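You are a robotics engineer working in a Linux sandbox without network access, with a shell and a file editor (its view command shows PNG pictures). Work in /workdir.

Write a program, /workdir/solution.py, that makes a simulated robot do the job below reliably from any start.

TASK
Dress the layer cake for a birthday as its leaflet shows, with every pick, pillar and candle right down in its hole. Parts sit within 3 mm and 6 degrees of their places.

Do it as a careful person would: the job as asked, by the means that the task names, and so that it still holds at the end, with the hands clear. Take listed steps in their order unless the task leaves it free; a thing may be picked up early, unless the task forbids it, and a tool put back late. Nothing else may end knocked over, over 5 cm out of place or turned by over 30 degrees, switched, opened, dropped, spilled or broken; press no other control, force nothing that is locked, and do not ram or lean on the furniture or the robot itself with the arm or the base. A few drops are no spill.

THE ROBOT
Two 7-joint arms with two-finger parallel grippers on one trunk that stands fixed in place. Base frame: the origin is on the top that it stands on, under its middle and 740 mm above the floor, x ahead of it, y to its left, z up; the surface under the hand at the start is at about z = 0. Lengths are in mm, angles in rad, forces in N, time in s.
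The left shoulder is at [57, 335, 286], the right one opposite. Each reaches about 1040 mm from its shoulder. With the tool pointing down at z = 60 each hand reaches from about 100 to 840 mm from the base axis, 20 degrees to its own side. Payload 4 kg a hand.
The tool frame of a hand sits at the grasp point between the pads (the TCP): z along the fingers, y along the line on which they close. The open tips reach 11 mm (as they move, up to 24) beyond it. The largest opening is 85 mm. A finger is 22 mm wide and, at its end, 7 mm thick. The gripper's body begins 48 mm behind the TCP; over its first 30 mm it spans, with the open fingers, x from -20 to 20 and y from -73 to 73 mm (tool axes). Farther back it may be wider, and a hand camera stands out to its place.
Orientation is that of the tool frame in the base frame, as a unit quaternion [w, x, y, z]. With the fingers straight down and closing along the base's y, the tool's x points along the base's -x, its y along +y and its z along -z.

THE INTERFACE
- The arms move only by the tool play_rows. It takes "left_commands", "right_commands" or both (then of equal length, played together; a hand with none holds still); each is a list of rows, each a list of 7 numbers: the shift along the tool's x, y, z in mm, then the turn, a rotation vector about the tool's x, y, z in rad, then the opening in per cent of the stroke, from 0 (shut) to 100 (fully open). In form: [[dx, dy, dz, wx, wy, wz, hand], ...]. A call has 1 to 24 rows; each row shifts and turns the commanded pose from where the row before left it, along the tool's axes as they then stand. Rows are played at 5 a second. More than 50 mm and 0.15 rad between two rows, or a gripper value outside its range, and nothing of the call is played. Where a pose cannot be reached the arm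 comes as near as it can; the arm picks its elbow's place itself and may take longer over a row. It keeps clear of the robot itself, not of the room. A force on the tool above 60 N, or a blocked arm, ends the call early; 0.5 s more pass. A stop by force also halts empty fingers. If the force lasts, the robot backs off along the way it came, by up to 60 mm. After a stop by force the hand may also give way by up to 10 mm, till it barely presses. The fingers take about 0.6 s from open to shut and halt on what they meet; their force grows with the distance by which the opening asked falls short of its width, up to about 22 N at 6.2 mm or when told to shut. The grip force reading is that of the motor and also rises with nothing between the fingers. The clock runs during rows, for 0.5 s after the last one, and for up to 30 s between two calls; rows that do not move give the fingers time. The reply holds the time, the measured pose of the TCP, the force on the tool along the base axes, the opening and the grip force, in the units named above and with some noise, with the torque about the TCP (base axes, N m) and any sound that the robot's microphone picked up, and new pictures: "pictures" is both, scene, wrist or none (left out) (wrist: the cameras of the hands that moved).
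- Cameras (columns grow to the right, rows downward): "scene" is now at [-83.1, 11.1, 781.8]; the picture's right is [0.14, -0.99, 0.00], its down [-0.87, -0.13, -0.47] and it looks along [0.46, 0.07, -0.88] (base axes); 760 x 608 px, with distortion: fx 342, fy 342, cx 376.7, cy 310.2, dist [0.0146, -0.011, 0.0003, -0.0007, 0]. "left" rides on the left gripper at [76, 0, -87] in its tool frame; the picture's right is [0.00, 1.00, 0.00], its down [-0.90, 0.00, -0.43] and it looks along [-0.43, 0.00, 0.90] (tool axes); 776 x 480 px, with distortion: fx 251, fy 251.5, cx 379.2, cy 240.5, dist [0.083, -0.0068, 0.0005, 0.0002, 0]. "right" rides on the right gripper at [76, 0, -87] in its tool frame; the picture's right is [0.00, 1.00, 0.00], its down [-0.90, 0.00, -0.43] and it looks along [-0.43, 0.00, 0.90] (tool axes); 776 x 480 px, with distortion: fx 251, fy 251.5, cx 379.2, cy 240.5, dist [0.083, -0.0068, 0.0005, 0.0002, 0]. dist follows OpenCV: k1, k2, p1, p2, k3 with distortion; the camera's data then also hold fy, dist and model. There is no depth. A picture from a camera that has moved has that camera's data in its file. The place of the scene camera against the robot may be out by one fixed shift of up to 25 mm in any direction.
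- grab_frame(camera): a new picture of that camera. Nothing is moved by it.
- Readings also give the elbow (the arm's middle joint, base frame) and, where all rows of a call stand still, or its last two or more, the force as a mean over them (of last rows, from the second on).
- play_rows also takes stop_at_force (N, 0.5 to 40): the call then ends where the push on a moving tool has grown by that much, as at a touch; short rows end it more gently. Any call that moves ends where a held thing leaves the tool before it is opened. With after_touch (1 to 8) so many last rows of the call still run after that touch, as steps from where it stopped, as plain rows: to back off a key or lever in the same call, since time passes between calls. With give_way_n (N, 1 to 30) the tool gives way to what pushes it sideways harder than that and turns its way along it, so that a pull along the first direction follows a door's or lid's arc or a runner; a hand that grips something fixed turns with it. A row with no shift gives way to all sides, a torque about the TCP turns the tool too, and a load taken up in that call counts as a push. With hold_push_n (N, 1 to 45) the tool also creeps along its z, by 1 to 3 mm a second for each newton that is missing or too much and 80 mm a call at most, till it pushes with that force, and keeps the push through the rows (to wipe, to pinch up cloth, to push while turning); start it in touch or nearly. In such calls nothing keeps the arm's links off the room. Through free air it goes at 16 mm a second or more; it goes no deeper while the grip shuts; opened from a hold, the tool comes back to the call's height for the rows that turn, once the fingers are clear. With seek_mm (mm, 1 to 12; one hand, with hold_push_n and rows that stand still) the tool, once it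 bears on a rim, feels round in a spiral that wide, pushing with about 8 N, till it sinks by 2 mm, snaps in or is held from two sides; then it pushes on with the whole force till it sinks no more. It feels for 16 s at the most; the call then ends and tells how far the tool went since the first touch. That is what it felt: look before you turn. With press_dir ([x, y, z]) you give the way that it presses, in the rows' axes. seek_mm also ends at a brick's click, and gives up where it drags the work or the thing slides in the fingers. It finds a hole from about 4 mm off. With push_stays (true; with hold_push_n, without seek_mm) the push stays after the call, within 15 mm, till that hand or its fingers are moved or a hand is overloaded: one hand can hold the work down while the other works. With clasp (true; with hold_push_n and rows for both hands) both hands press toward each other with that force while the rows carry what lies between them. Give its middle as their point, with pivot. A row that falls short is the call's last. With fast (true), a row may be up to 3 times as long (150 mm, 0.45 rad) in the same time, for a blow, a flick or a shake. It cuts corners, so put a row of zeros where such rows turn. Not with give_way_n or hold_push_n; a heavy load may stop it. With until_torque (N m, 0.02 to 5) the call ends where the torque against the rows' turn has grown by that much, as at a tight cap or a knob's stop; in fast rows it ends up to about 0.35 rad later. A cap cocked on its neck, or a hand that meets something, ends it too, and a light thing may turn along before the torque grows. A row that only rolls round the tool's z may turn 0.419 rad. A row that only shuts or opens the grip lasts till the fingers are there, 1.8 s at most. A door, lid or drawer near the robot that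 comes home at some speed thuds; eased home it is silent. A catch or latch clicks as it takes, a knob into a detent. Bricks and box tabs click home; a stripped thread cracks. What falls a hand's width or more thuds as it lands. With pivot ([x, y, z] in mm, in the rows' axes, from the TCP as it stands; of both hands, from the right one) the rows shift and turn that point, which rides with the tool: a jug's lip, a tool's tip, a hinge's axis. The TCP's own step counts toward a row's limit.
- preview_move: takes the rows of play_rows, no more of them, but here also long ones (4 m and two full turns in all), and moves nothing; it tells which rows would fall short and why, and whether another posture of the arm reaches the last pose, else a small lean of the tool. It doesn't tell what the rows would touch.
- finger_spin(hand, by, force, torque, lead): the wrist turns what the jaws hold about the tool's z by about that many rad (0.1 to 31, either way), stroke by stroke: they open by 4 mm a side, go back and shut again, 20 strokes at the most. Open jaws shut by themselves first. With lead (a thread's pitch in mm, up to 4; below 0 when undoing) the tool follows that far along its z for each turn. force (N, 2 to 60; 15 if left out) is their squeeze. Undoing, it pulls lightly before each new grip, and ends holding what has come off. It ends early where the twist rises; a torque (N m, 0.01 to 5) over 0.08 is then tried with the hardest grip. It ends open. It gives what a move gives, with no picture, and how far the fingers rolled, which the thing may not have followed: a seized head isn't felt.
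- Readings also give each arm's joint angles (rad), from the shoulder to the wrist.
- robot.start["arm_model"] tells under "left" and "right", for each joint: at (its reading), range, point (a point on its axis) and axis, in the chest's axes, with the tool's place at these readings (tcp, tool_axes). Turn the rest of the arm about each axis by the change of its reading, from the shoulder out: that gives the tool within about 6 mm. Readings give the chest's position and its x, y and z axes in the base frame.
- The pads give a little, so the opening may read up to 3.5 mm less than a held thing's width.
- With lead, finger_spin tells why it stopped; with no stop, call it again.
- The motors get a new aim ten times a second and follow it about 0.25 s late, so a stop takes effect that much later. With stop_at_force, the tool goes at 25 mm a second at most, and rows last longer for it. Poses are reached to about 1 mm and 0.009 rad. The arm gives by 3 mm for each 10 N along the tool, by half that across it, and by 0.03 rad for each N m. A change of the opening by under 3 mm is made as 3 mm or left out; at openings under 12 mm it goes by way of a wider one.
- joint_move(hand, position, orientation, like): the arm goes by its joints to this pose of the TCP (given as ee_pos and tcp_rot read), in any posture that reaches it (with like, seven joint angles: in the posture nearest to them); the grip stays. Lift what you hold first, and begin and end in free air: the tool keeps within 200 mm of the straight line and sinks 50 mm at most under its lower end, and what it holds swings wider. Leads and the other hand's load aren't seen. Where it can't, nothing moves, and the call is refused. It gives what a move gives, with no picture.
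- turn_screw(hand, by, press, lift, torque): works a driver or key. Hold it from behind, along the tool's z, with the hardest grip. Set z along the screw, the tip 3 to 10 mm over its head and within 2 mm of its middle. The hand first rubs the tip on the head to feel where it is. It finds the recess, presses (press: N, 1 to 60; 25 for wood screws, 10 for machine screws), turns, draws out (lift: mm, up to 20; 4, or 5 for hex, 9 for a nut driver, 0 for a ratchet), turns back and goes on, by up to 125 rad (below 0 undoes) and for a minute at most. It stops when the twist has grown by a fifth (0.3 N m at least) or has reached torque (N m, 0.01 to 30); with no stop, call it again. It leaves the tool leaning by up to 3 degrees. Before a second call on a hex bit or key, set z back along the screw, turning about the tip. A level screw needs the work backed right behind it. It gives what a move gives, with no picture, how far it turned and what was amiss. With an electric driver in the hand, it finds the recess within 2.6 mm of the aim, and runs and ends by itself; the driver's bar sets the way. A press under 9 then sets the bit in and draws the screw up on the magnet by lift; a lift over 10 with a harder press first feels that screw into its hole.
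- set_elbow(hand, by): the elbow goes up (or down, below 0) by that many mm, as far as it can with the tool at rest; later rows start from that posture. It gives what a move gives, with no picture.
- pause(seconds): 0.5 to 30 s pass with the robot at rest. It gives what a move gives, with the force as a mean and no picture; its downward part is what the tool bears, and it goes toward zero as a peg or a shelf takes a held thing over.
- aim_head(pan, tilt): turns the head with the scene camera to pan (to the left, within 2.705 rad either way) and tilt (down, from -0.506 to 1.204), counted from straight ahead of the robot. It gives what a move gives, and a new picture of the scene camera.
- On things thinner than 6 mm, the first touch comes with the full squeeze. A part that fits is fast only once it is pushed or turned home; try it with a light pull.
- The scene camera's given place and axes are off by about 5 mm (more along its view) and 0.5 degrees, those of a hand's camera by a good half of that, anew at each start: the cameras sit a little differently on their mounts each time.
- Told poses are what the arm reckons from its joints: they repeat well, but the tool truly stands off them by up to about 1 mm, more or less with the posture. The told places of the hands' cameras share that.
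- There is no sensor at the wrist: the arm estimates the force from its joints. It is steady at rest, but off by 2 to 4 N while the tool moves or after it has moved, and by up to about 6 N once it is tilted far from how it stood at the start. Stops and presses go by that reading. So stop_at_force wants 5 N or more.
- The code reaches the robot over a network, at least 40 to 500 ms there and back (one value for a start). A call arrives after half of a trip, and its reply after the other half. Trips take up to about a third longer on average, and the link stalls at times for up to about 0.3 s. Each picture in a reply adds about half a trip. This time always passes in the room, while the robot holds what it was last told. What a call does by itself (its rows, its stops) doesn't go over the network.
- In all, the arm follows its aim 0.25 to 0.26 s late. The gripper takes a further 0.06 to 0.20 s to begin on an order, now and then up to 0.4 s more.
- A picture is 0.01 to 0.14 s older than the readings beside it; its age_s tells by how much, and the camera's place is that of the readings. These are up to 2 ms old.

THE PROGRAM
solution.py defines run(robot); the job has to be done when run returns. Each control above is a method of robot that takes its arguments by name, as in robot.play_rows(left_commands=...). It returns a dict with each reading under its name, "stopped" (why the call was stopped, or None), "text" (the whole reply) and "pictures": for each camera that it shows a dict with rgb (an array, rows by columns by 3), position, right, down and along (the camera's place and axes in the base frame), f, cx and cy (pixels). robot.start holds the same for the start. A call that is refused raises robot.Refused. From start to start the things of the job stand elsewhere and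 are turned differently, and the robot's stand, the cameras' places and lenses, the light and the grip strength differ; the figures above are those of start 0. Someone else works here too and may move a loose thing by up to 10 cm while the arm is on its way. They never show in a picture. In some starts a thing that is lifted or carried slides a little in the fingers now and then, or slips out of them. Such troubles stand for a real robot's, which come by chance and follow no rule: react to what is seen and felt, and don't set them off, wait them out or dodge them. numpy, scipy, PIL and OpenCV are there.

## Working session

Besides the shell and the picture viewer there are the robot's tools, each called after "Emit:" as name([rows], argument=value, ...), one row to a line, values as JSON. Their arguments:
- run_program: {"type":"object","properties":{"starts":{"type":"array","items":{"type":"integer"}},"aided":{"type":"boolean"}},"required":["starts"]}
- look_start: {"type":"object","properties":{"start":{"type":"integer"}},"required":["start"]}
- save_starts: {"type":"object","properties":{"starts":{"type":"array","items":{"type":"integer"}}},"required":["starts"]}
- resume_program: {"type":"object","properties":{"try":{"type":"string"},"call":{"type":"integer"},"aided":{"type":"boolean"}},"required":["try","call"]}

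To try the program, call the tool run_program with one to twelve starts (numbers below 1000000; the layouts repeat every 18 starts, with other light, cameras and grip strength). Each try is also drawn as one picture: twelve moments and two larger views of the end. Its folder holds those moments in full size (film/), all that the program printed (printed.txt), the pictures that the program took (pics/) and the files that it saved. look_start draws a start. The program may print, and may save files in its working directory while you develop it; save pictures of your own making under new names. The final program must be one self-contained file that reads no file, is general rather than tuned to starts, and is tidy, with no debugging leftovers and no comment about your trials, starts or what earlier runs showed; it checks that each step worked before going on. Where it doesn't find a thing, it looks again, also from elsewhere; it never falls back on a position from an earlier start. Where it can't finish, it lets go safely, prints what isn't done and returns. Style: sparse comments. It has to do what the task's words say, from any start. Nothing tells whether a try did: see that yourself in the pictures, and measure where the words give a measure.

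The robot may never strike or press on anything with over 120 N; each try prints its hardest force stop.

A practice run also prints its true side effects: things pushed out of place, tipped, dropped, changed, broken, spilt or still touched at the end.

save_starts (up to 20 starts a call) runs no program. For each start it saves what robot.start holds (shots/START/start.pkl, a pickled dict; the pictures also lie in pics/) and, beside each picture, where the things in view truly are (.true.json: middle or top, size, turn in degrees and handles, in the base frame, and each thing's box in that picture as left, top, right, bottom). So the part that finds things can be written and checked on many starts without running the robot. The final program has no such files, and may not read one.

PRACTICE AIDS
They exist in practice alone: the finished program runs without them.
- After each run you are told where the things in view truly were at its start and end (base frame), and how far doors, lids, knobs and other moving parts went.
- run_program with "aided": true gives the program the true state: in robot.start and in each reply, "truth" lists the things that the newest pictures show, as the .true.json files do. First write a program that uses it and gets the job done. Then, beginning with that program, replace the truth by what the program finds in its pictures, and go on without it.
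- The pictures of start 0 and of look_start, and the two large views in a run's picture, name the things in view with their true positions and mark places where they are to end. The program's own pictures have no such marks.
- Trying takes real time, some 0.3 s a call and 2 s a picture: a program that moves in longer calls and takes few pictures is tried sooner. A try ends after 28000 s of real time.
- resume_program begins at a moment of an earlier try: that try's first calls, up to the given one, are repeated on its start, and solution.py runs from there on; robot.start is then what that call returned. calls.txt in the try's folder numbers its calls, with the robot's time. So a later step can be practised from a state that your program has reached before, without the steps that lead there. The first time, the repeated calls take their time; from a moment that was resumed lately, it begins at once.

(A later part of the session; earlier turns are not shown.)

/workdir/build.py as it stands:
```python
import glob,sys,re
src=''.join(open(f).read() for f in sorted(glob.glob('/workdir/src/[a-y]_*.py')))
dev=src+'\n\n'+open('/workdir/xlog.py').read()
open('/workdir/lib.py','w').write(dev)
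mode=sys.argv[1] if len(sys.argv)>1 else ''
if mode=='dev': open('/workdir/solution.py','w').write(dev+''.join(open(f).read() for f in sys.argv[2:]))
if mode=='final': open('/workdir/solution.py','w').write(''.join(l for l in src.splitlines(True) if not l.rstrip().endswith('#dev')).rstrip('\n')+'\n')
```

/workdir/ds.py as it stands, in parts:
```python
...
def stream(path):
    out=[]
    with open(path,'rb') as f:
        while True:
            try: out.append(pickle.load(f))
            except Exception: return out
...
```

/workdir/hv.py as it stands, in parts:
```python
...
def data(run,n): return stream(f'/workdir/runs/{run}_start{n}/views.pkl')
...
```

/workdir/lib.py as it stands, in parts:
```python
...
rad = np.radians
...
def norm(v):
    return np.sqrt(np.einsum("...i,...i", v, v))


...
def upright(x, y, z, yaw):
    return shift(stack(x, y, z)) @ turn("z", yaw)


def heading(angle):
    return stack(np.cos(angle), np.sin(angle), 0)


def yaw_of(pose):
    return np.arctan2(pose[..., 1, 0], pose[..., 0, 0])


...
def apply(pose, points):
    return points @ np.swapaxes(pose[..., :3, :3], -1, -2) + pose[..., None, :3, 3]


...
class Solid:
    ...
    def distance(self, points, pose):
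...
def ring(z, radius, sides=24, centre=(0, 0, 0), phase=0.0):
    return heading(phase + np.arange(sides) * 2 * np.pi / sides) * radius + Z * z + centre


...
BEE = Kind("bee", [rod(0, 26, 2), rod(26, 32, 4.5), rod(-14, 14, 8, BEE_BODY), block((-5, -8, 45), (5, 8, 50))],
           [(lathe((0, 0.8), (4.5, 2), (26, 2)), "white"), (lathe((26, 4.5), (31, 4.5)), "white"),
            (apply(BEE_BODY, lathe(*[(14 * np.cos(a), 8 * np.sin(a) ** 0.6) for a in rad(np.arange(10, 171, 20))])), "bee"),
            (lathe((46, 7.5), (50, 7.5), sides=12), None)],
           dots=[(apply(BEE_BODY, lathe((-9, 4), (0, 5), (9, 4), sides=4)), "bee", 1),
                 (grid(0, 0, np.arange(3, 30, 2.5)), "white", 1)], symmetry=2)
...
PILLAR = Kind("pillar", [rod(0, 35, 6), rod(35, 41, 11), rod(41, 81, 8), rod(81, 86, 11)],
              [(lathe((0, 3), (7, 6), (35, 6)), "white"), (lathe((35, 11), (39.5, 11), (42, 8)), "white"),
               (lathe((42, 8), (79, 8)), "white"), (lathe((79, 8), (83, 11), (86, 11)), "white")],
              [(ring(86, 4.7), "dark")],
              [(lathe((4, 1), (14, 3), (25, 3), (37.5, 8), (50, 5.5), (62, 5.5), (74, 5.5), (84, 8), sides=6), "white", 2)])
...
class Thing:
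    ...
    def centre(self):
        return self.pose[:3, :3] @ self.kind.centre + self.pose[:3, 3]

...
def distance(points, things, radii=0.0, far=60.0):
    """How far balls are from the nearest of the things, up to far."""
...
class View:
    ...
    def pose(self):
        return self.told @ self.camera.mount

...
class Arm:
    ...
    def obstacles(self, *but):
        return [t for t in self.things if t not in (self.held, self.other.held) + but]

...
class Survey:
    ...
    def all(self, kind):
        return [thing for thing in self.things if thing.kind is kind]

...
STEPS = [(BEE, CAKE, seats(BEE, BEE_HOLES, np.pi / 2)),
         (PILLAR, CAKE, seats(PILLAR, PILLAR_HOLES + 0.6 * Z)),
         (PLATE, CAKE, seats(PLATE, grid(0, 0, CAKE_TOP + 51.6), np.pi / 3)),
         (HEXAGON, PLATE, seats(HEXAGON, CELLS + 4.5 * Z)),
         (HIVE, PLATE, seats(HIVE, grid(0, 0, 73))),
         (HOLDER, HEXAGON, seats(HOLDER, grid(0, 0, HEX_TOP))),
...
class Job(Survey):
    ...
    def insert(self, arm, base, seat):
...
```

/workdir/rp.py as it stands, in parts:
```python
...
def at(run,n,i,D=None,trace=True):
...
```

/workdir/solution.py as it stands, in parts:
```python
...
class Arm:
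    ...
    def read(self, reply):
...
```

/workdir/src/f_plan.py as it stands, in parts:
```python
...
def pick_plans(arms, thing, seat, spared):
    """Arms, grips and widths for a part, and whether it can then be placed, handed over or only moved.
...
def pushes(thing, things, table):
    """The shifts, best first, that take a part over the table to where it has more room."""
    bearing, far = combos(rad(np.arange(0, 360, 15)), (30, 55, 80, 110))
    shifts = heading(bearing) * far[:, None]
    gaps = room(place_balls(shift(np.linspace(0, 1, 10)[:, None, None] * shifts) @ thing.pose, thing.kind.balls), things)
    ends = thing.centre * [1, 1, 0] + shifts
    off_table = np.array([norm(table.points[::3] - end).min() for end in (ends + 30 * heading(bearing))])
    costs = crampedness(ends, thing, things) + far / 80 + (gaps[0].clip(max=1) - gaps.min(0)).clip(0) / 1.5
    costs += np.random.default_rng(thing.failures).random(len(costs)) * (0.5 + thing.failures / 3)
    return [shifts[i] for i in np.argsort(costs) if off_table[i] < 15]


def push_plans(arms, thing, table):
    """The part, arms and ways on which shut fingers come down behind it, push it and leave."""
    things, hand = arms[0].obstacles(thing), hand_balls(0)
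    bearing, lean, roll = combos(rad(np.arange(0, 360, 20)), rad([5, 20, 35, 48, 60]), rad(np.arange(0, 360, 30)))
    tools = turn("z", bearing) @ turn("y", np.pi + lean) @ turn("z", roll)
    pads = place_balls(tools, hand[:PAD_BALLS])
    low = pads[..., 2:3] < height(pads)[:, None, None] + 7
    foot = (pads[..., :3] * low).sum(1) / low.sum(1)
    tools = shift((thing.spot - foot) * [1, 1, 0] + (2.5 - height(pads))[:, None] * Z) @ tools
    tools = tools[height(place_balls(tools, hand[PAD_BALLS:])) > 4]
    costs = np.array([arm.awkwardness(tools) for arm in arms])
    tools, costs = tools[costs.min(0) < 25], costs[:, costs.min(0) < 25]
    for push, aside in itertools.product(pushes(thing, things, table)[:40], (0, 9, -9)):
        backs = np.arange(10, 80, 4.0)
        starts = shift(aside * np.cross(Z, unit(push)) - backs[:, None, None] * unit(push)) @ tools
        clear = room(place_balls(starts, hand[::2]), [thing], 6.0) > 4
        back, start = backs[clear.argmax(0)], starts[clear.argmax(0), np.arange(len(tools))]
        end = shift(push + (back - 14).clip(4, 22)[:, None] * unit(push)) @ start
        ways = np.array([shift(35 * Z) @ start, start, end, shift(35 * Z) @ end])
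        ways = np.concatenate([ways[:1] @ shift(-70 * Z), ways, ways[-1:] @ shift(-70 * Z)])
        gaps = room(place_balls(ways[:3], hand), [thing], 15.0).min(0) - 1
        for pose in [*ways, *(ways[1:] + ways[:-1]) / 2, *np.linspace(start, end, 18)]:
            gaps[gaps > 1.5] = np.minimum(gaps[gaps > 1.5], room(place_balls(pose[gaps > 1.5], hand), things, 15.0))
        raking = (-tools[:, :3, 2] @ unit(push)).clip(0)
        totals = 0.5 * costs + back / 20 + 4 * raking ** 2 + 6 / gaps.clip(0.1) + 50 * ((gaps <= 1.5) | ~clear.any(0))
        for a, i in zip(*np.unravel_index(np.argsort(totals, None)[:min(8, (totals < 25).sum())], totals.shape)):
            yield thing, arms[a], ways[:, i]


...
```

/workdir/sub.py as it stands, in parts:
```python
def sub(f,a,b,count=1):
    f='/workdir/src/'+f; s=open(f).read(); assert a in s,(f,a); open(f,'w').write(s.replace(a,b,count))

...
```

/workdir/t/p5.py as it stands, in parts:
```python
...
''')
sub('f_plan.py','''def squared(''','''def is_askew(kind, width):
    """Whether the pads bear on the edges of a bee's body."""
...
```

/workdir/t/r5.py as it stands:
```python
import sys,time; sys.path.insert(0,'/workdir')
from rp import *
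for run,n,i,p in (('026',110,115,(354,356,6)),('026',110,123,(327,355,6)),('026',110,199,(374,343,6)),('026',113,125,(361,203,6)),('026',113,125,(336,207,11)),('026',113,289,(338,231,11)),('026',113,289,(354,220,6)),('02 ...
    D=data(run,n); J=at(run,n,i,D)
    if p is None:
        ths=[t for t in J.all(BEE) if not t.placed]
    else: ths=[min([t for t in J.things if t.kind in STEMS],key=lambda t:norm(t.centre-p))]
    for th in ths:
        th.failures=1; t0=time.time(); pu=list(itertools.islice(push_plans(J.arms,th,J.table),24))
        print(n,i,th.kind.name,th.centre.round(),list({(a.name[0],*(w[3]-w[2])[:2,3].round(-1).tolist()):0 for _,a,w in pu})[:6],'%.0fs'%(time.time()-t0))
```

```bash
cd /workdir && python - <<'E'
from sub import *
sub('f_plan.py','np.maximum(back - 14, 4)[:, None]','(back - 14).clip(4, 22)[:, None]')
E
python build.py; cat > t/r6.py <<'E'
import sys,time; sys.path.insert(0,'/workdir')
from rp import *
for run,n,i,p in (('026',113,125,(336,207,11)),('026',113,289,(338,231,11))):
    D=data(run,n); J=at(run,n,i,D)
    th=min(J.all(PILLAR),key=lambda t:norm(t.centre-p))
    J.things[:]=[t for t in J.things if t.kind is not BEE or t.placed]
    for t in J.things:
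        if norm(t.centre-th.centre)<200: print('  ',t.kind.name,t.centre.round(),round(np.degrees(yaw_of(t.pose))))
    seat=J.cake.pose@STEPS[1][2][0]
    th.failures=1; t0=time.time()
    pl=list(itertools.islice(pick_plans(J.arms,th,seat,None),5)); print([(a.name,w,u,p[:3,2].round(2)) for a,p,w,u in pl[:3]],'%.0fs'%(time.time()-t0))
    pu=list(itertools.islice(push_plans(J.arms,th,J.table),24))
    print(n,i,th.kind.name,th.centre.round(),list({(a.name[0],*(w[3]-w[2])[:2,3].round(-1).tolist()):0 for _,a,w in pu})[:6],'%.0fs'%(time.time()-t0))
    print([tuple(x[:2].round().tolist()) for x in pushes(th,J.arms[0].obstacles(th),J.table)[:40]])
E
python t/r6.py; cat src/b_kin.py | sed -n 85,135p
```

```text
   rack [253. 264.  21.] 0
   pillar [307. 265.  50.] 0
   pillar [336. 207.  11.] -93
   pillar [318. 399.  11.] 173
   bee [365.  56.  77.] 121
   bee [286. 103.  76.] 180
[('right', 12, 'hand over', array([-0.12,  0.14, -0.98])), ('right', 12, 'hand over', array([-0.12,  0.14, -0.98])), ('right', 12, 'hand over', array([ 0.01,  0.13, -0.99]))] 0s
113 125 pillar [336. 207.  11.] [('l', 20.0, -70.0), ('r', 20.0, -70.0), ('l', 10.0, -50.0), ('r', 10.0, -50.0), ('l', 20.0, 70.0), ('r', 20.0, 70.0)] 29s
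[(80.0, 0.0), (77.0, -21.0), (53.0, -14.0), (77.0, 21.0), (69.0, -40.0), (53.0, 14.0), (48.0, -28.0), (48.0, 27.0), (39.0, -39.0), (55.0, 0.0), (69.0, 40.0), (57.0, 57.0), (95.0, -55.0), (28.0, -48.0), (29.0, 8.0), (29.0, -8.0), (30.0, 0.0), (106.0, 28.0), (40.0, 69.0), (57.0, -57.0), (39.0, 39.0), (26.0, -15.0), (78.0, -78.0), (26.0, 15.0), (21.0, 21.0), (28.0, 48.0), (15.0, 26.0), (21.0, -21.0), (106.0, -28.0), (110.0, 0.0), (15.0, -26.0), (14.0, -53.0), (8.0, -29.0), (14.0, 53.0), (8.0, 29.0), (40.0, -69.0), (-0.0, -30.0), (21.0, 77.0), (0.0, 30.0), (95.0, 55.0)]
   rack [257. 263.  21.] 1
   bee [365.  55.  76.] 121
   bee [286. 103.  76.] 179
   pillar [338. 231.  11.] -93
[] 1s
113 289 pillar [338. 231.  11.] [('l', 0.0, 50.0), ('r', 0.0, 50.0), ('l', 0.0, -80.0), ('r', 0.0, -80.0)] 31s
[(77.0, -21.0), (80.0, 0.0), (69.0, -40.0), (53.0, -14.0), (78.0, -78.0), (53.0, 14.0), (57.0, -57.0), (48.0, 27.0), (48.0, -28.0), (55.0, 0.0), (39.0, -39.0), (40.0, -69.0), (95.0, -55.0), (77.0, 21.0), (29.0, 8.0), (29.0, -8.0), (30.0, 0.0), (110.0, 0.0), (26.0, -15.0), (39.0, 39.0), (28.0, -48.0), (40.0, 69.0), (26.0, 15.0), (106.0, -28.0), (21.0, 21.0), (55.0, -95.0), (28.0, 48.0), (57.0, 57.0), (69.0, 40.0), (21.0, -21.0), (15.0, 26.0), (21.0, -77.0), (15.0, -26.0), (8.0, -29.0), (8.0, 29.0), (14.0, 53.0), (0.0, 30.0), (-0.0, -55.0), (14.0, -53.0), (21.0, 77.0)]

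def balls_along(start, end, radius, count):
    return np.c_[np.linspace(start, end, count), np.full(count, radius)]


@functools.lru_cache(maxsize=None)
def hand_balls(width):
    """Rows of x, y, z, radius in the tool's frame; the two pads come first."""
    gap, tip = width / 2, finger_reach(width)
    pad = [balls_along((-8, gap + 3.7, tip - back), (8, gap + 3.7, tip - back), 3.7, 4) for back in (3.5, 9, 15, 22, 30)]
    pad += [balls_along((-10, gap + out, tip - 1), (10, gap + out, tip - 1), 1, 5) for out in (1, 6.5)]
    finger = []
    for x in (-1, 1):
        knuckle = np.array([7 * x, gap + 25.5, tip - 51])
        finger += [balls_along((6.5 * x, gap + 7, tip - 11), (6 * x, gap + 8, tip - 35), 5.5, 5),
                   balls_along((7 * x, gap + 9, tip - 40), knuckle, 7, 4),
                   balls_along(knuckle, (7 * x, 56 + width / 14, -64 - width / 3.5), 7, 6),
                   balls_along((13 * x, gap + 7.5, tip - 44.5), (13 * x, 13.2, -77.5), 7.5, 6)]
    body = [balls_along((0, -28, z), (0, 28, z), 18, 5) for z in (-64, -86)]
    body += [balls_along((0, 0, -118), (0, 0, -135), 41, 2), balls_along((0, 0, -165), (0, 0, -WRIST), 50, 5),
             balls_along((-42, 0, -94), (-42, 0, -110), 22, 2), balls_along((45, 0, -104), (84, 0, -97), 22, 4),
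             balls_along((58, -28, -161), (58, 28, -161), 27, 4)]
    return np.concatenate([np.vstack(part) * [1, y, 1, 1] for part in (pad, finger) for y in (-1, 1)] + body)


PAD_BALLS = 60


def place_balls(pose, balls):
    centres = apply(pose, balls[:, :3])
    return np.concatenate([centres, np.broadcast_to(balls[:, 3:], centres.shape[:-1] + (1,))], -1)


def limb_balls(q, side):
    """Balls for the forearm, then for the upper arm."""
    frames = links(q, side)
    return np.concatenate([place_balls(frames[3], balls_along((0, 0, FOREARM), (0, 0, 0), 56, 7)),
                           place_balls(frames[2], balls_along((0, 0, UPPER_ARM), (0, 0, 0), 64, 8))], -2)


def ball_gap(balls, others):
    """The least distance of each set of balls from one other set."""
    gaps = np.full(balls.shape[:-1], 200.0)
    low, high = (others[:, :3] - others[:, 3:]).min(0), (others[:, :3] + others[:, 3:]).max(0)
    near = norm(balls[..., :3] - np.clip(balls[..., :3], low, high)) - balls[..., 3] < 60
    own = balls[near]
    square = (own[:, :3] ** 2).sum(1)[:, None] + (others[:, :3] ** 2).sum(1) - 2 * own[:, :3] @ others[:, :3].T
    gaps[near] = (np.sqrt(np.maximum(square, 0)) - others[:, 3]).min(1) - own[:, 3]
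    return gaps.min(-1)
```

```bash
cd /workdir && python - <<'E'
from sub import *
sub('f_plan.py','''    return [shifts[i] for i in np.argsort(costs) if off_table[i] < 15]''','''    behind = thing.spot * [1, 1, 0] + 8 * Z - heading(bearing)[:, None] * np.arange(10, 70, 4.0)[:, None]
    finger = behind[np.arange(len(behind)), (distance(behind, [thing]) > 7).argmax(1)]
    return [shifts[i] for i in np.argsort(costs) if off_table[i] < 15 and distance(finger[i], things) > 3]''')
E
python build.py; python t/r6.py 2>&1 | grep -E '^113'; python t/r5.py
```

```text
113 125 pillar [336. 207.  11.] [('l', 20.0, 70.0), ('r', 20.0, 70.0), ('l', 10.0, 50.0), ('r', 10.0, 50.0), ('l', 0.0, -50.0), ('r', 0.0, -50.0)] 3s
113 289 pillar [338. 231.  11.] [('l', 0.0, 50.0), ('r', 0.0, 50.0), ('l', 0.0, -80.0), ('r', 0.0, -80.0)] 3s
110 115 bee [354. 356.   6.] [('l', 110.0, 60.0), ('l', 60.0, 30.0), ('l', 80.0, 50.0), ('l', 40.0, 20.0), ('l', 70.0, 20.0), ('l', 60.0, 20.0)] 4s
110 123 pillar [357. 262.  50.] [] 0s
110 199 bee [374. 343.   6.] [('l', -110.0, 60.0), ('l', 40.0, 10.0), ('l', 90.0, 20.0)] 6s
113 125 bee [361. 203.   6.] [('l', 20.0, -70.0), ('l', 20.0, -60.0), ('r', 30.0, 100.0), ('l', 30.0, 100.0), ('l', 10.0, -40.0)] 8s
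113 125 pillar [336. 207.  11.] [('l', 0.0, 50.0), ('r', 0.0, 50.0), ('l', 10.0, 50.0), ('r', 10.0, 50.0), ('l', -10.0, 50.0), ('r', -10.0, 50.0)] 31s
113 289 pillar [338. 231.  11.] [] 26s
113 289 bee [354. 220.   6.] [('l', 20.0, -90.0), ('r', 20.0, -90.0), ('l', 20.0, 90.0), ('r', 20.0, 90.0), ('l', 20.0, -60.0), ('l', 20.0, -70.0)] 3s
113 44 bee [131. -28.   8.] [('r', 0.0, -80.0), ('r', 0.0, -70.0), ('l', 0.0, -80.0), ('l', 0.0, -70.0), ('r', -30.0, 130.0), ('l', -30.0, 120.0)] 4s
113 44 bee [361. 203.   6.] [('l', 20.0, -60.0), ('l', 20.0, -70.0), ('r', 20.0, -60.0), ('r', 30.0, 100.0), ('l', 30.0, 100.0), ('l', 10.0, -40.0)] 7s
113 44 bee [243. 465.   6.] [('l', -10.0, 50.0), ('l', -10.0, 40.0), ('r', -10.0, 40.0), ('r', -10.0, 50.0)] 1s
113 44 bee [ 36. 216.   6.] [('r', 70.0, -110.0), ('r', 60.0, -110.0)] 1s
113 44 bee [122. 309.  18.] [('r', 30.0, 110.0), ('r', 30.0, 120.0), ('r', 30.0, 50.0), ('r', 30.0, 60.0), ('r', -30.0, -100.0), ('r', 30.0, 20.0)] 6s
113 44 bee [439. 112.  10.] [('r', -10.0, 40.0), ('r', -10.0, 50.0)] 2s
111 105 bee [328. 314.   6.] [('l', -90.0, 90.0), ('l', -70.0, 70.0), ('l', -50.0, 50.0)] 7s
```

```bash
cd /workdir && grep -E -B12 -A8 'hive does not' runs/026_start111/log.txt | cut -c1-220; grep -E -B6 -A3 "fingers missed the bee" runs/026_start111/log.txt | cut -c1-200;  grep -E -B8 -A3 "can't be made out" runs/026_start109/log.txt | cut -c1-200
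```

```text
1601 1066 221   side off [-0.3  0.2  0.2]
1601 1066 221   grip hive match 0.72 (0.74) n 139 d [ 0.9 -0.3 -2. ] [-0.2 -1.   0.5] w 31.8
1603 1068 223   refit plate match 0.54 n 209 vote 0.36 shown 0.54 d [0.2 0.5 0. ] [ 0.  0. -0.]
1603 1068 223   side off [-0.4  0.7  0. ]
1603 1068 223   grip hive match 0.74 (0.77) n 142 d [ 0.6  0.1 -0.2] [-0.3 -0.5  0.1] w 31.8
1607 1072 223    settle 3 [-0.1  0.3 -0.1]
1607 1072 223   tip at [320.7 -19.  214.2] yaw -7 tilt 0
1623 1090 223    felt 0.4 [ 0.3  0.4  0.8  0.8  0.2  0.2  1.5  1.6  0.1 -0.8 -0.7 -0.5 -0.4 -1.6 -1.4 -0.3 -0.2] [ 0.6 -0.6  3.6] [ 1.4  0.  -3.3] None
1627 1093 225   refit plate match 0.52 n 197 vote 0.48 shown 0.48 d [ 0.2 -0.8  0. ] [ 0.  -0.  -0.1]
1627 1093 225   side off [-0.4  0.3 -0.1]
1627 1093 225   seated 0.61 n 130 at [320.5 -18.4 198.4] yaw 174 tilt 1
1627 1093 225   off [ 0.4 -1.1  3.2] [-0.8 -0.4  0.1]
1627 1093 225 !!  the hive does not sit in its place
1635 1097 226   cake 0.47 0.47 [-0.6 -2.  -0. ] 2.6 
1639 1099 227   refit plate match 0.59 n 206 vote 0.57 shown 0.53 d [-0.6  1.3 -0. ] [-0.  -0.  -0.1]
1642 1101 228   side off [1.3 1.1 3.1]
1642 1101 228   seated 0.64 n 143 at [321.1 -19.2 198.4] yaw 174 tilt 1
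1642 1101 228   off [-0.9  0.9  3.3] [-0.6  1.   0. ]
1642 1101 228 == hive at [321.1 -19.2 198.4] yaw 174 tilt 1
1644 1103 229   refit hive match 0.79 n 69 vote 0.62 shown 1.00 d [ 0.3 -0.1 -0. ] [-0.  0. -2.]
1647 1105 230   refit hive match 0.59 n 72 vote 0.35 shown 1.00 d [0.2 0.4 0. ] [ 0.  -0.  -0.5]
 845 515 117   refit rack match 0.67 n 90 vote 0.87 shown 0.81 d [-0.2  0.2 -0. ] [ 0.  -0.   0.2]
 848 517 118   refit bee match 0.85 n 61 vote 0.87 shown 1.00 d [-0.1  0.2 -0. ] [-0.  -0.   0.3]
 848 517 118   refit rack match 0.69 n 63 vote 0.72 shown 0.63 d [-0.1  0.  -0. ] [ 0. -0.  0.]
 852 520 118    settle 2 [-0.5 -0.4 -0.1]
 853 521 118    settle 0 [ 0.1 -0.1  0.1]
 854 522 118   closed 0.0 [ 0.9 -1.9 -5.1] [1.5 0.8 5.4] at [300.8 331.6   5.8] yaw 98 tilt 79 TRUE [ 3.2  0.4 -0.8] yaw -80.0 tilt 79
 856 523 118 !!  the fingers missed the bee
 862 526 119   cake 0.49 0.49 [-0.  -0.4 -0. ] 0.6 
 862 526 119 == bee at [300.8 331.6   5.8] yaw 98 tilt 79
 867 528 120   refit bee match 0.86 n 58 vote 0.86 shown 1.00 d [ 3.9 -0.4 -0. ] [ 0.  -0.   1.9]
1286 855 178    settle 1 [ 0.6  0.2 -0. ]
1290 858 178 STOP play_rows stopped in row 2 (left hand): the held thing left the tool; the commanded pose is now the 
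1290 858 178   closed 45.6 [-0.4  0.3 -0. ] [ 0.2  1.1 -2.1] at [ 343.4 -330.2   18. ] yaw 39 tilt 0 TRUE [-0.4 -0.8 -0. ] yaw -170.0 tilt 0
1291 859 178 STOP play_rows stopped in row 3 (left hand): the held thing left the tool; the commanded pose is now the 
1301 865 181   refit plate match 0.67 n 114 vote 0.58 shown 0.31 d [-0.  -0.6 -0. ] [ 0.  -0.   0.1]
1310 869 183   refit plate match 0.62 n 127 vote 0.44 shown 0.36 d [-0.2  0.5  0. ] [ 0.   0.  -0.1]
1310 869 183   side off [ 1.4 -0.2  1.1]
1310 869 183   grip hexagon cake match 0.40 (0.32) n 275 d [-0.1  0.4  4.7] [0.3 6.5 0.2] w 45.3
1310 869 183 !!  the hexagon cake can't be made out in the hand
1320 874 185   cake 0.47 0.47 [-0.8 -1.   0. ] 3.1 
1325 877 187   refit plate match 0.69 n 113 vote 0.48 shown 0.33 d [ 0.3 -0.6 -0. ] [ 0. -0.  0.]
1332 881 189   refit plate match 0.61 n 127 vote 0.60 shown 0.33 d [-0.3  0.2 -0. ] [ 0.  -0.   0.1]
```

```bash
cd /workdir && awk '$1>=1642 && $1<=1730' runs/026_start111/log.txt | grep -v 'refit\|settle' | cut -c1-250; for f in runs/02[0456]_start*/log.txt; do awk -v f=$f '/==/{k=$5} k=="hive" && (/felt|free/){a=$4" "$5} k=="hive" && / off /&&!/side/{print substr(f,6,12),a,$0}' $f; done | cut -c1-150
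```

```text
1642 1101 228   side off [1.3 1.1 3.1]
1642 1101 228   seated 0.64 n 143 at [321.1 -19.2 198.4] yaw 174 tilt 1
1642 1101 228   off [-0.9  0.9  3.3] [-0.6  1.   0. ]
1642 1101 228 == hive at [321.1 -19.2 198.4] yaw 174 tilt 1
1653 1107 230   plan right place w 32 gap 9.2 [ 0.  0. -1.] [-0.  -0.  28.6] [-0.  0. -1.]
1665 1117 232   closed 31.4 [0.9 0.1 0.3] [ 1.2  0.7 -0.9] at [319.7 -18.2 198.4] yaw 171 tilt 1
1677 1124 235   side off [-0.6  1.2 -0.1]
1677 1124 235   grip hive match 0.74 (0.77) n 126 d [ 0.  -0.2  1.3] [ 0.6  0.6 -2.7] w 31.4
1685 1132 235   tip at [320.4 -18.1 214.2] yaw 175 tilt 0
1700 1149 235    felt 1.2 [0.7 1.2 1.2 0.3 0.5 2.4 2.4 3.1 2.  1.8 2.8 2.8 2.3 2.6 2.3 2.6] [-0.2 -1.1  4.6] [-0.  -0.   0.6] None
1704 1152 237   side off [-0.9  1.3 -0.1]
1704 1152 237   seated 0.61 n 127 at [320.9 -18.3 197.7] yaw 173 tilt 2
1704 1152 237   off [-0.1  0.   2.5] [-1.5 -0.8 -0.8]
1705 1154 238   cake 0.46 0.46 [-0.6 -2.  -0. ] 2.8 
1705 1154 238 == holder at [ 164.5 -277.4    7.6] yaw 67 tilt 90 TRUE [-0.5  1.4  0.4] yaw -25.0 tilt 90
1729 1160 239   plan left hand over w 4 gap 6.0 [-0.1  0.1 -1. ] [ 3.3  0.  19. ] [-1. -0.  0.]
020_start10/ free [-0.2 2362 1284 345   off [0.2 0.2 1.8] [-0.8  0.5 -1.2]
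020_start11/ free [0.5 2240 1341 311   off [-0.1  0.1  0.8] [ 0.1 -1.5 -0.6]
020_start6/l felt -0.4 3455 1748 408   off [0.1 0.3 1.4] [-1.8  0.8  0.3]
020_start7/l felt 0.4 1690 1147 280   off [-0.9  0.6  0.9] [-0.5 -0.9 -1.1]
020_start8/l felt 1.2 2040 1229 310   off [-0.5 -1.5  0.9] [0.5 0.1 0.2]
024_start13/ free [1.1 4501 2250 922   off [ 0.1 -0.   1.6] [-0.3  1.5 -0.6]
024_start14/ free [2.6 1801 1125 254   off [ 0.4 -0.1  1.7] [-0.9  1.6  0.5]
024_start15/ felt -0.4 5143 2430 1010   off [ 0.4 -1.   2.2] [-0.3  1.8 -0.9]
024_start17/ felt 1.2 1423 928 201   off [-0.4 -0.6  1.7] [-2.8 -0.8  0.3]
025_start27/ free [1.7 3229 1752 621   off [ 0.2 -0.   0.3] [ 2.4 -1.1 -0.4]
025_start29/ felt -0.4 1666 1168 257   off [-0.1 -0.4  1.4] [-0.5  0.2  0.9]
025_start30/ felt 1.2 2558 1289 315   off [-0.1  0.4  1.6] [-0.5  2.2  0.4]
025_start31/ felt -0.4 1690 1049 244   off [-0.4 -0.   1.8] [ 1.4 -1.1  0.5]
025_start33/ felt -0.4 1627 1097 274   off [ 0.2 -0.1  1.7] [1.6 1.1 0.2]
025_start34/ felt 0.4 1593 1080 229   off [-0.1 -0.4  0.2] [-2.6  2.2 -0. ]
026_start108 felt 0.4 1603 991 210   off [-0.1 -0.8  0.2] [-2.9  2.  -0.3]
026_start109 free [-0.1 1440 964 204   off [ 0.6 -0.4  0.8] [-1.3 -0.8  0.8]
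026_start110 felt 0.4 2164 1298 333   off [0.1 0.5 2.1] [-0.7 -1.4 -0.1]
026_start111 felt 0.4 1627 1093 225   off [ 0.4 -1.1  3.2] [-0.8 -0.4  0.1]
026_start111 felt 0.4 1642 1101 228   off [-0.9  0.9  3.3] [-0.6  1.   0. ]
026_start111 felt 1.2 1704 1152 237   off [-0.1  0.   2.5] [-1.5 -0.8 -0.8]
```

```bash
cd /workdir && cat > t/r7.py <<'E'
import sys,glob,re; sys.path.insert(0,'/workdir')
from hv import *
import collections
for f in sorted(glob.glob('/workdir/runs/02[0456]_start*')):
    seen=collections.OrderedDict()
    for st in stream(f+'/views.pkl'):
        for t in st['truth'] or []:
            if 'hive' in t['name'] or 'skep' in t['name']: 
                pl=[x for x in st['truth'] if 'plate' in x['name']]
                if t['centre'][2]>150 or not seen: seen[(t['name'],tuple(t['centre']),tuple(t['size']))]=(st['t'],t['tilt'],pl and pl[0]['centre'])
    if seen: print(f[-13:],list(seen.items())[-2:])
print({t['name'] for st in stream(f+'/views.pkl') for t in st['truth'] or []})
E
python t/r7.py | cut -c1-260
```

```text
s/020_start10 [(('sugar beehive', (445.0, -187.0, 17.0), (32.0, 32.0, 34.0)), (1250.6, 0, []))]
s/020_start11 [(('sugar beehive', (337.0, 160.0, 196.0), (32.0, 32.0, 34.0)), (2603.5, 0, [336.0, 160.0, 157.0]))]
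ns/020_start6 [(('sugar beehive', (350.0, -420.0, 17.0), (32.0, 32.0, 34.0)), (133.2, 0, [577.0, 250.0, 37.0]))]
ns/020_start7 [(('sugar beehive', (446.0, -268.0, 17.0), (32.0, 32.0, 34.0)), (120.7, 0, [549.0, 326.0, 37.0])), (('sugar beehive', (337.0, 61.0, 196.0), (32.0, 32.0, 34.0)), (2178.0, 0, [336.0, 61.0, 157.0]))]
ns/020_start8 [(('sugar beehive', (148.0, -19.0, 17.0), (32.0, 32.0, 34.0)), (139.7, 0, [565.0, 383.0, 37.0])), (('sugar beehive', (337.0, 73.0, 196.0), (32.0, 32.0, 34.0)), (2562.2, 0, [337.0, 73.0, 157.0]))]
ns/020_start9 [(('sugar beehive', (249.0, -261.0, 17.0), (32.0, 32.0, 34.0)), (121.9, 0, [460.0, 215.0, 37.0]))]
s/024_start12 [(('sugar beehive', (33.0, -231.0, 17.0), (32.0, 32.0, 34.0)), (100.9, 0, [643.0, 168.0, 37.0]))]
s/024_start13 [(('sugar beehive', (141.0, -237.0, 17.0), (32.0, 32.0, 34.0)), (123.3, 0, [460.0, 215.0, 37.0]))]
s/024_start14 [(('sugar beehive', (231.0, -227.0, 17.0), (32.0, 32.0, 34.0)), (108.9, 0, [475.0, 207.0, 37.0])), (('sugar beehive', (336.0, -39.0, 196.0), (32.0, 32.0, 34.0)), (2232.1, 0, [336.0, -40.0, 157.0]))]
s/024_start15 [(('sugar beehive', (339.0, 108.0, 270.0), (32.0, 32.0, 34.0)), (5103.7, 0, [336.0, 109.0, 157.0])), (('sugar beehive', (336.0, 109.0, 196.0), (32.0, 32.0, 34.0)), (5550.2, 0, [336.0, 109.0, 157.0]))]
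s/024_start16 [(('sugar beehive', (462.0, -102.0, 17.0), (32.0, 32.0, 34.0)), (895.9, 0, [583.0, 359.0, 37.0]))]
s/024_start17 [(('sugar beehive', (331.0, -385.0, 17.0), (32.0, 32.0, 34.0)), (1100.0, 0, [335.0, 10.0, 157.0])), (('sugar beehive', (334.0, 10.0, 196.0), (32.0, 32.0, 34.0)), (1596.3, 0, [334.0, 10.0, 157.0]))]
s/025_start27 [(('sugar beehive', (334.0, -41.0, 270.0), (32.0, 32.0, 34.0)), (3188.3, 0, [335.0, -41.0, 157.0])), (('sugar beehive', (335.0, -42.0, 196.0), (32.0, 32.0, 34.0)), (3712.2, 0, [335.0, -41.0, 157.0]))]
s/025_start29 [(('sugar beehive', (489.0, -12.0, 17.0), (32.0, 32.0, 34.0)), (1324.4, 0, [335.0, 159.0, 157.0])), (('sugar beehive', (336.0, 158.0, 196.0), (32.0, 32.0, 34.0)), (1780.5, 0, [336.0, 159.0, 157.0]))]
s/025_start30 [(('sugar beehive', (33.0, -231.0, 17.0), (32.0, 32.0, 34.0)), (106.7, 0, [643.0, 168.0, 37.0])), (('sugar beehive', (277.0, 88.0, 196.0), (32.0, 32.0, 34.0)), (3382.8, 0, [278.0, 88.0, 157.0]))]
s/025_start31 [(('sugar beehive', (338.0, -14.0, 271.0), (32.0, 32.0, 34.0)), (1652.6, 0, [339.0, -12.0, 157.0])), (('sugar beehive', (339.0, -12.0, 196.0), (32.0, 32.0, 34.0)), (1792.5, 0, [339.0, -12.0, 157.0]))]
s/025_start33 [(('sugar beehive', (475.0, -147.0, 17.0), (32.0, 32.0, 34.0)), (122.4, 0, [557.0, 436.0, 37.0])), (('sugar beehive', (334.0, 110.0, 196.0), (32.0, 32.0, 34.0)), (1816.1, 0, [334.0, 109.0, 157.0]))]
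s/025_start34 [(('sugar beehive', (335.0, 64.0, 196.0), (32.0, 32.0, 34.0)), (1752.8, 0, [335.0, 64.0, 157.0]))]
/026_start108 [(('sugar beehive', (335.0, 60.0, 196.0), (32.0, 32.0, 34.0)), (1999.8, 0, [334.0, 60.0, 157.0]))]
/026_start109 [(('sugar beehive', (342.0, 59.0, 196.0), (32.0, 32.0, 34.0)), (1877.3, 0, [343.0, 59.0, 157.0]))]
/026_start110 [(('sugar beehive', (451.0, -160.0, 17.0), (32.0, 32.0, 34.0)), (539.0, 0, [529.0, 282.0, 37.0])), (('sugar beehive', (372.0, 10.0, 196.0), (32.0, 32.0, 34.0)), (2308.3, 0, [372.0, 10.0, 157.0]))]
/026_start111 [(('sugar beehive', (494.0, -61.0, 17.0), (32.0, 32.0, 34.0)), (103.2, 0, [518.0, 272.0, 37.0])), (('sugar beehive', (321.0, -18.0, 196.0), (32.0, 32.0, 34.0)), (2086.9, 0, [321.0, -18.0, 157.0]))]
{'honeycomb plate', 'layer cake', 'sugar bee', 'birthday candle', 'cake pillar', 'candle holder', 'hexagon cake'}
```

```bash
cd /workdir && cat > t/r8.py <<'E'
"""end-state deviations from the last truths of a run"""
import sys,glob,re; sys.path.insert(0,'/workdir')
from hv import *
def ends(f):
    D=stream(f+'/views.pkl'); T=[st['truth'] for st in D if st['truth']]
    cake=next(t for tr in T[::-1] for t in tr if t['name']=='layer cake'); C=upright(*cake['centre'][:2],0,rad(cake['yaw']))
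    last=T[-1]; out={}
    def dev(name,zs,places):
        best={}
        for tr in T[len(T)//6:]:
            ck=next((t for t in tr if t['name']=='layer cake'),None)
            for t in tr:
                if ck and name in t['name'] and abs(t['centre'][2]-zs)<4:
                    C=upright(*ck['centre'][:2],0,rad(ck['yaw'])); d=norm(apply(C,places)[:,:2]-t['centre'][:2]); k=d.argmin()
                    if d[k]<8: best[k]=(d[k],t['centre'][2]-zs,t['tilt'],t['yaw']-ck['yaw'])
        return best
    res=[]
    for name,z,pl in (('bee',75,ring(0,92,12)),('pillar',87,ring(0,46,12)),('plate',157,ring(0,0,1)),('hexagon',152,ring(0,41.5,12)),('beehive',196,ring(0,0,1)),('holder',169,ring(0,41.5,12)),('birthday',203,ring(0,41.5,12))):
        b=dev(name if name!='bee' else 'sugar bee',z,pl)
        if b:
            v=np.array(list(b.values())); s='%s %d: %.1f z%d t%d'%(name[:4] if name!='beehive' else 'hive',len(b),v[:,0].max(),np.abs(v[:,1]).max(),v[:,2].max())
            if name in('bee','plate','hexagon'): s+=' y%d'%np.abs((v[:,3]+15)%30-15).max()
            res.append(s)
    print(f[-12:],' | '.join(res))
for pat in sys.argv[1:]:
    for f in sorted(glob.glob('/workdir/runs/'+pat)): ends(f)
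E
python t/r8.py '025*' '026*' '024_start1[457]' '020_start[78]' '020_start1*'
```

```text
/025_start27 bee 5: 1.2 z0 t0 y0 | pill 3: 1.0 z0 t0 | plat 1: 1.0 z0 t0 y0 | hexa 3: 3.0 z0 t0 y0 | hive 1: 2.0 z0 t0 | hold 3: 4.3 z0 t0 | birt 3: 4.0 z0 t0
/025_start29 bee 6: 1.2 z0 t0 y0 | pill 3: 1.2 z0 t0 | plat 1: 1.4 z0 t0 y0 | hexa 3: 2.7 z0 t0 y0 | hive 1: 2.2 z0 t0 | hold 3: 1.8 z0 t0 | birt 3: 1.8 z0 t0
/025_start30 bee 5: 0.2 z0 t0 y0 | pill 3: 1.0 z0 t0 | plat 1: 1.0 z0 t0 y0 | hexa 3: 2.1 z0 t0 y0 | hive 1: 2.0 z0 t0 | hold 3: 3.1 z0 t0 | birt 3: 2.1 z0 t0
/025_start31 bee 5: 1.4 z0 t0 y0 | pill 3: 1.2 z0 t0 | plat 1: 1.0 z0 t0 y0 | hexa 3: 2.5 z0 t0 y0 | hive 1: 1.0 z0 t0 | hold 3: 2.5 z0 t0 | birt 3: 2.5 z0 t0
/025_start33 bee 6: 1.2 z0 t0 y1 | pill 3: 1.0 z0 t0 | plat 1: 1.4 z0 t0 y0 | hexa 3: 1.8 z0 t0 y1 | hive 1: 1.0 z0 t0 | hold 3: 2.9 z0 t0 | birt 3: 2.9 z0 t0
/025_start34 bee 6: 1.2 z0 t0 y1 | pill 3: 0.6 z0 t0 | plat 1: 1.4 z0 t0 y0 | hexa 3: 2.2 z0 t0 y1 | hive 1: 1.4 z0 t0 | hold 3: 2.2 z0 t0 | birt 3: 2.0 z0 t0
026_start108 bee 6: 1.1 z0 t0 y0 | pill 3: 0.2 z0 t0 | plat 1: 1.0 z0 t0 y0 | hexa 3: 2.0 z0 t0 y1 | hive 1: 0.0 z0 t0 | hold 3: 2.6 z0 t0 | birt 3: 2.6 z0 t0
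026_start109 bee 6: 2.0 z0 t0 y1 | pill 3: 0.8 z0 t0 | plat 1: 0.0 z0 t0 y1 | hexa 3: 1.3 z0 t0 y1 | hive 1: 1.0 z0 t0 | hold 3: 1.3 z0 t0 | birt 3: 1.7 z0 t0
026_start110 bee 6: 1.8 z0 t0 y1 | pill 3: 1.6 z0 t0 | plat 1: 0.0 z0 t0 y1 | hexa 3: 1.7 z0 t0 y1 | hive 1: 1.0 z0 t0 | hold 3: 1.7 z0 t0 | birt 3: 2.3 z0 t0
026_start111 bee 6: 1.1 z0 t0 y1 | pill 3: 1.5 z0 t0 | plat 1: 2.0 z0 t0 y0 | hexa 3: 3.1 z0 t0 y1 | hive 1: 2.0 z0 t0 | hold 3: 3.1 z0 t0 | birt 3: 3.1 z0 t0
026_start112 bee 5: 1.7 z0 t0 y1 | pill 2: 1.0 z0 t0
026_start113 bee 4: 1.1 z0 t0 y0 | pill 2: 0.2 z0 t0
/024_start14 bee 6: 1.0 z0 t0 y1 | pill 3: 1.3 z0 t0 | plat 1: 1.0 z0 t0 y0 | hexa 3: 2.5 z0 t0 y1 | hive 1: 1.4 z0 t0 | hold 3: 2.5 z0 t0 | birt 3: 2.5 z0 t0
/024_start15 bee 5: 1.1 z0 t0 y0 | pill 3: 1.3 z0 t0 | plat 1: 1.4 z0 t0 y0 | hexa 3: 3.2 z0 t0 y1 | hive 1: 1.4 z0 t0 | hold 3: 3.2 z0 t0 | birt 3: 3.2 z0 t0
/024_start17 bee 6: 1.2 z0 t0 y0 | pill 3: 1.3 z0 t0 | plat 1: 1.0 z0 t0 y0 | hexa 3: 1.8 z0 t0 y0 | hive 1: 1.0 z0 t0 | hold 3: 0.8 z0 t0 | birt 3: 1.3 z0 t0
s/020_start7 bee 6: 1.4 z0 t0 y0 | pill 3: 1.5 z0 t0 | plat 1: 1.4 z0 t0 y0 | hexa 3: 1.8 z0 t0 y1 | hive 1: 2.2 z0 t0 | hold 3: 1.8 z0 t0 | birt 3: 1.8 z0 t0
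s/020_start8 bee 6: 1.2 z0 t0 y1 | pill 3: 0.2 z0 t0 | plat 1: 1.0 z0 t0 y0 | hexa 3: 1.3 z0 t0 y0 | hive 1: 1.0 z0 t0 | hold 3: 2.2 z0 t0 | birt 3: 2.7 z0 t0
/020_start10 bee 5: 1.5 z0 t0 y0 | pill 3: 0.9 z0 t0 | plat 1: 1.4 z0 t0 y1 | hexa 3: 1.3 z0 t0 y2 | hold 3: 2.2 z0 t0 | birt 3: 1.3 z0 t0
/020_start11 bee 5: 1.0 z0 t0 y1 | pill 3: 1.0 z0 t0 | plat 1: 1.0 z0 t0 y0 | hexa 3: 2.5 z0 t0 y1 | hive 1: 2.0 z0 t0 | hold 3: 2.5 z0 t0 | birt 3: 3.5 z0 t0
```

```bash
cd /workdir && python build.py dev && cp -r src src_027 && wc -l solution.py && python -c "import ast;ast.parse(open('solution.py').read())" && ls runs
```

```text
2223 solution.py
002_start1
003_start0
004_start0
005_start0
006_start0
007_start0
008_start0
009_start0
009_start18
009_start36
010_start1
010_start12
011_start54
011_start56
011_start57
011_start58
011_start59
011_start60
011_start61
011_start62
011_start63
012_start72
012_start73
012_start74
012_start75
012_start76
012_start77
013_start87
013_start90
014_start0
014_start10
014_start3
015_start0
015_start1
015_start10
015_start3
016_start12
017_start0
018_start0
019_start0
019_start1
019_start2
019_start3
019_start4
019_start5
020_start10
020_start11
020_start6
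020_start7
020_start8
020_start9
021_start11
022_start9
023_start9
024_start12
024_start13
024_start14
024_start15
024_start16
024_start17
025_start27
025_start29
025_start30
025_start31
025_start33
025_start34
026_start108
026_start109
026_start110
026_start111
026_start112
026_start113
```

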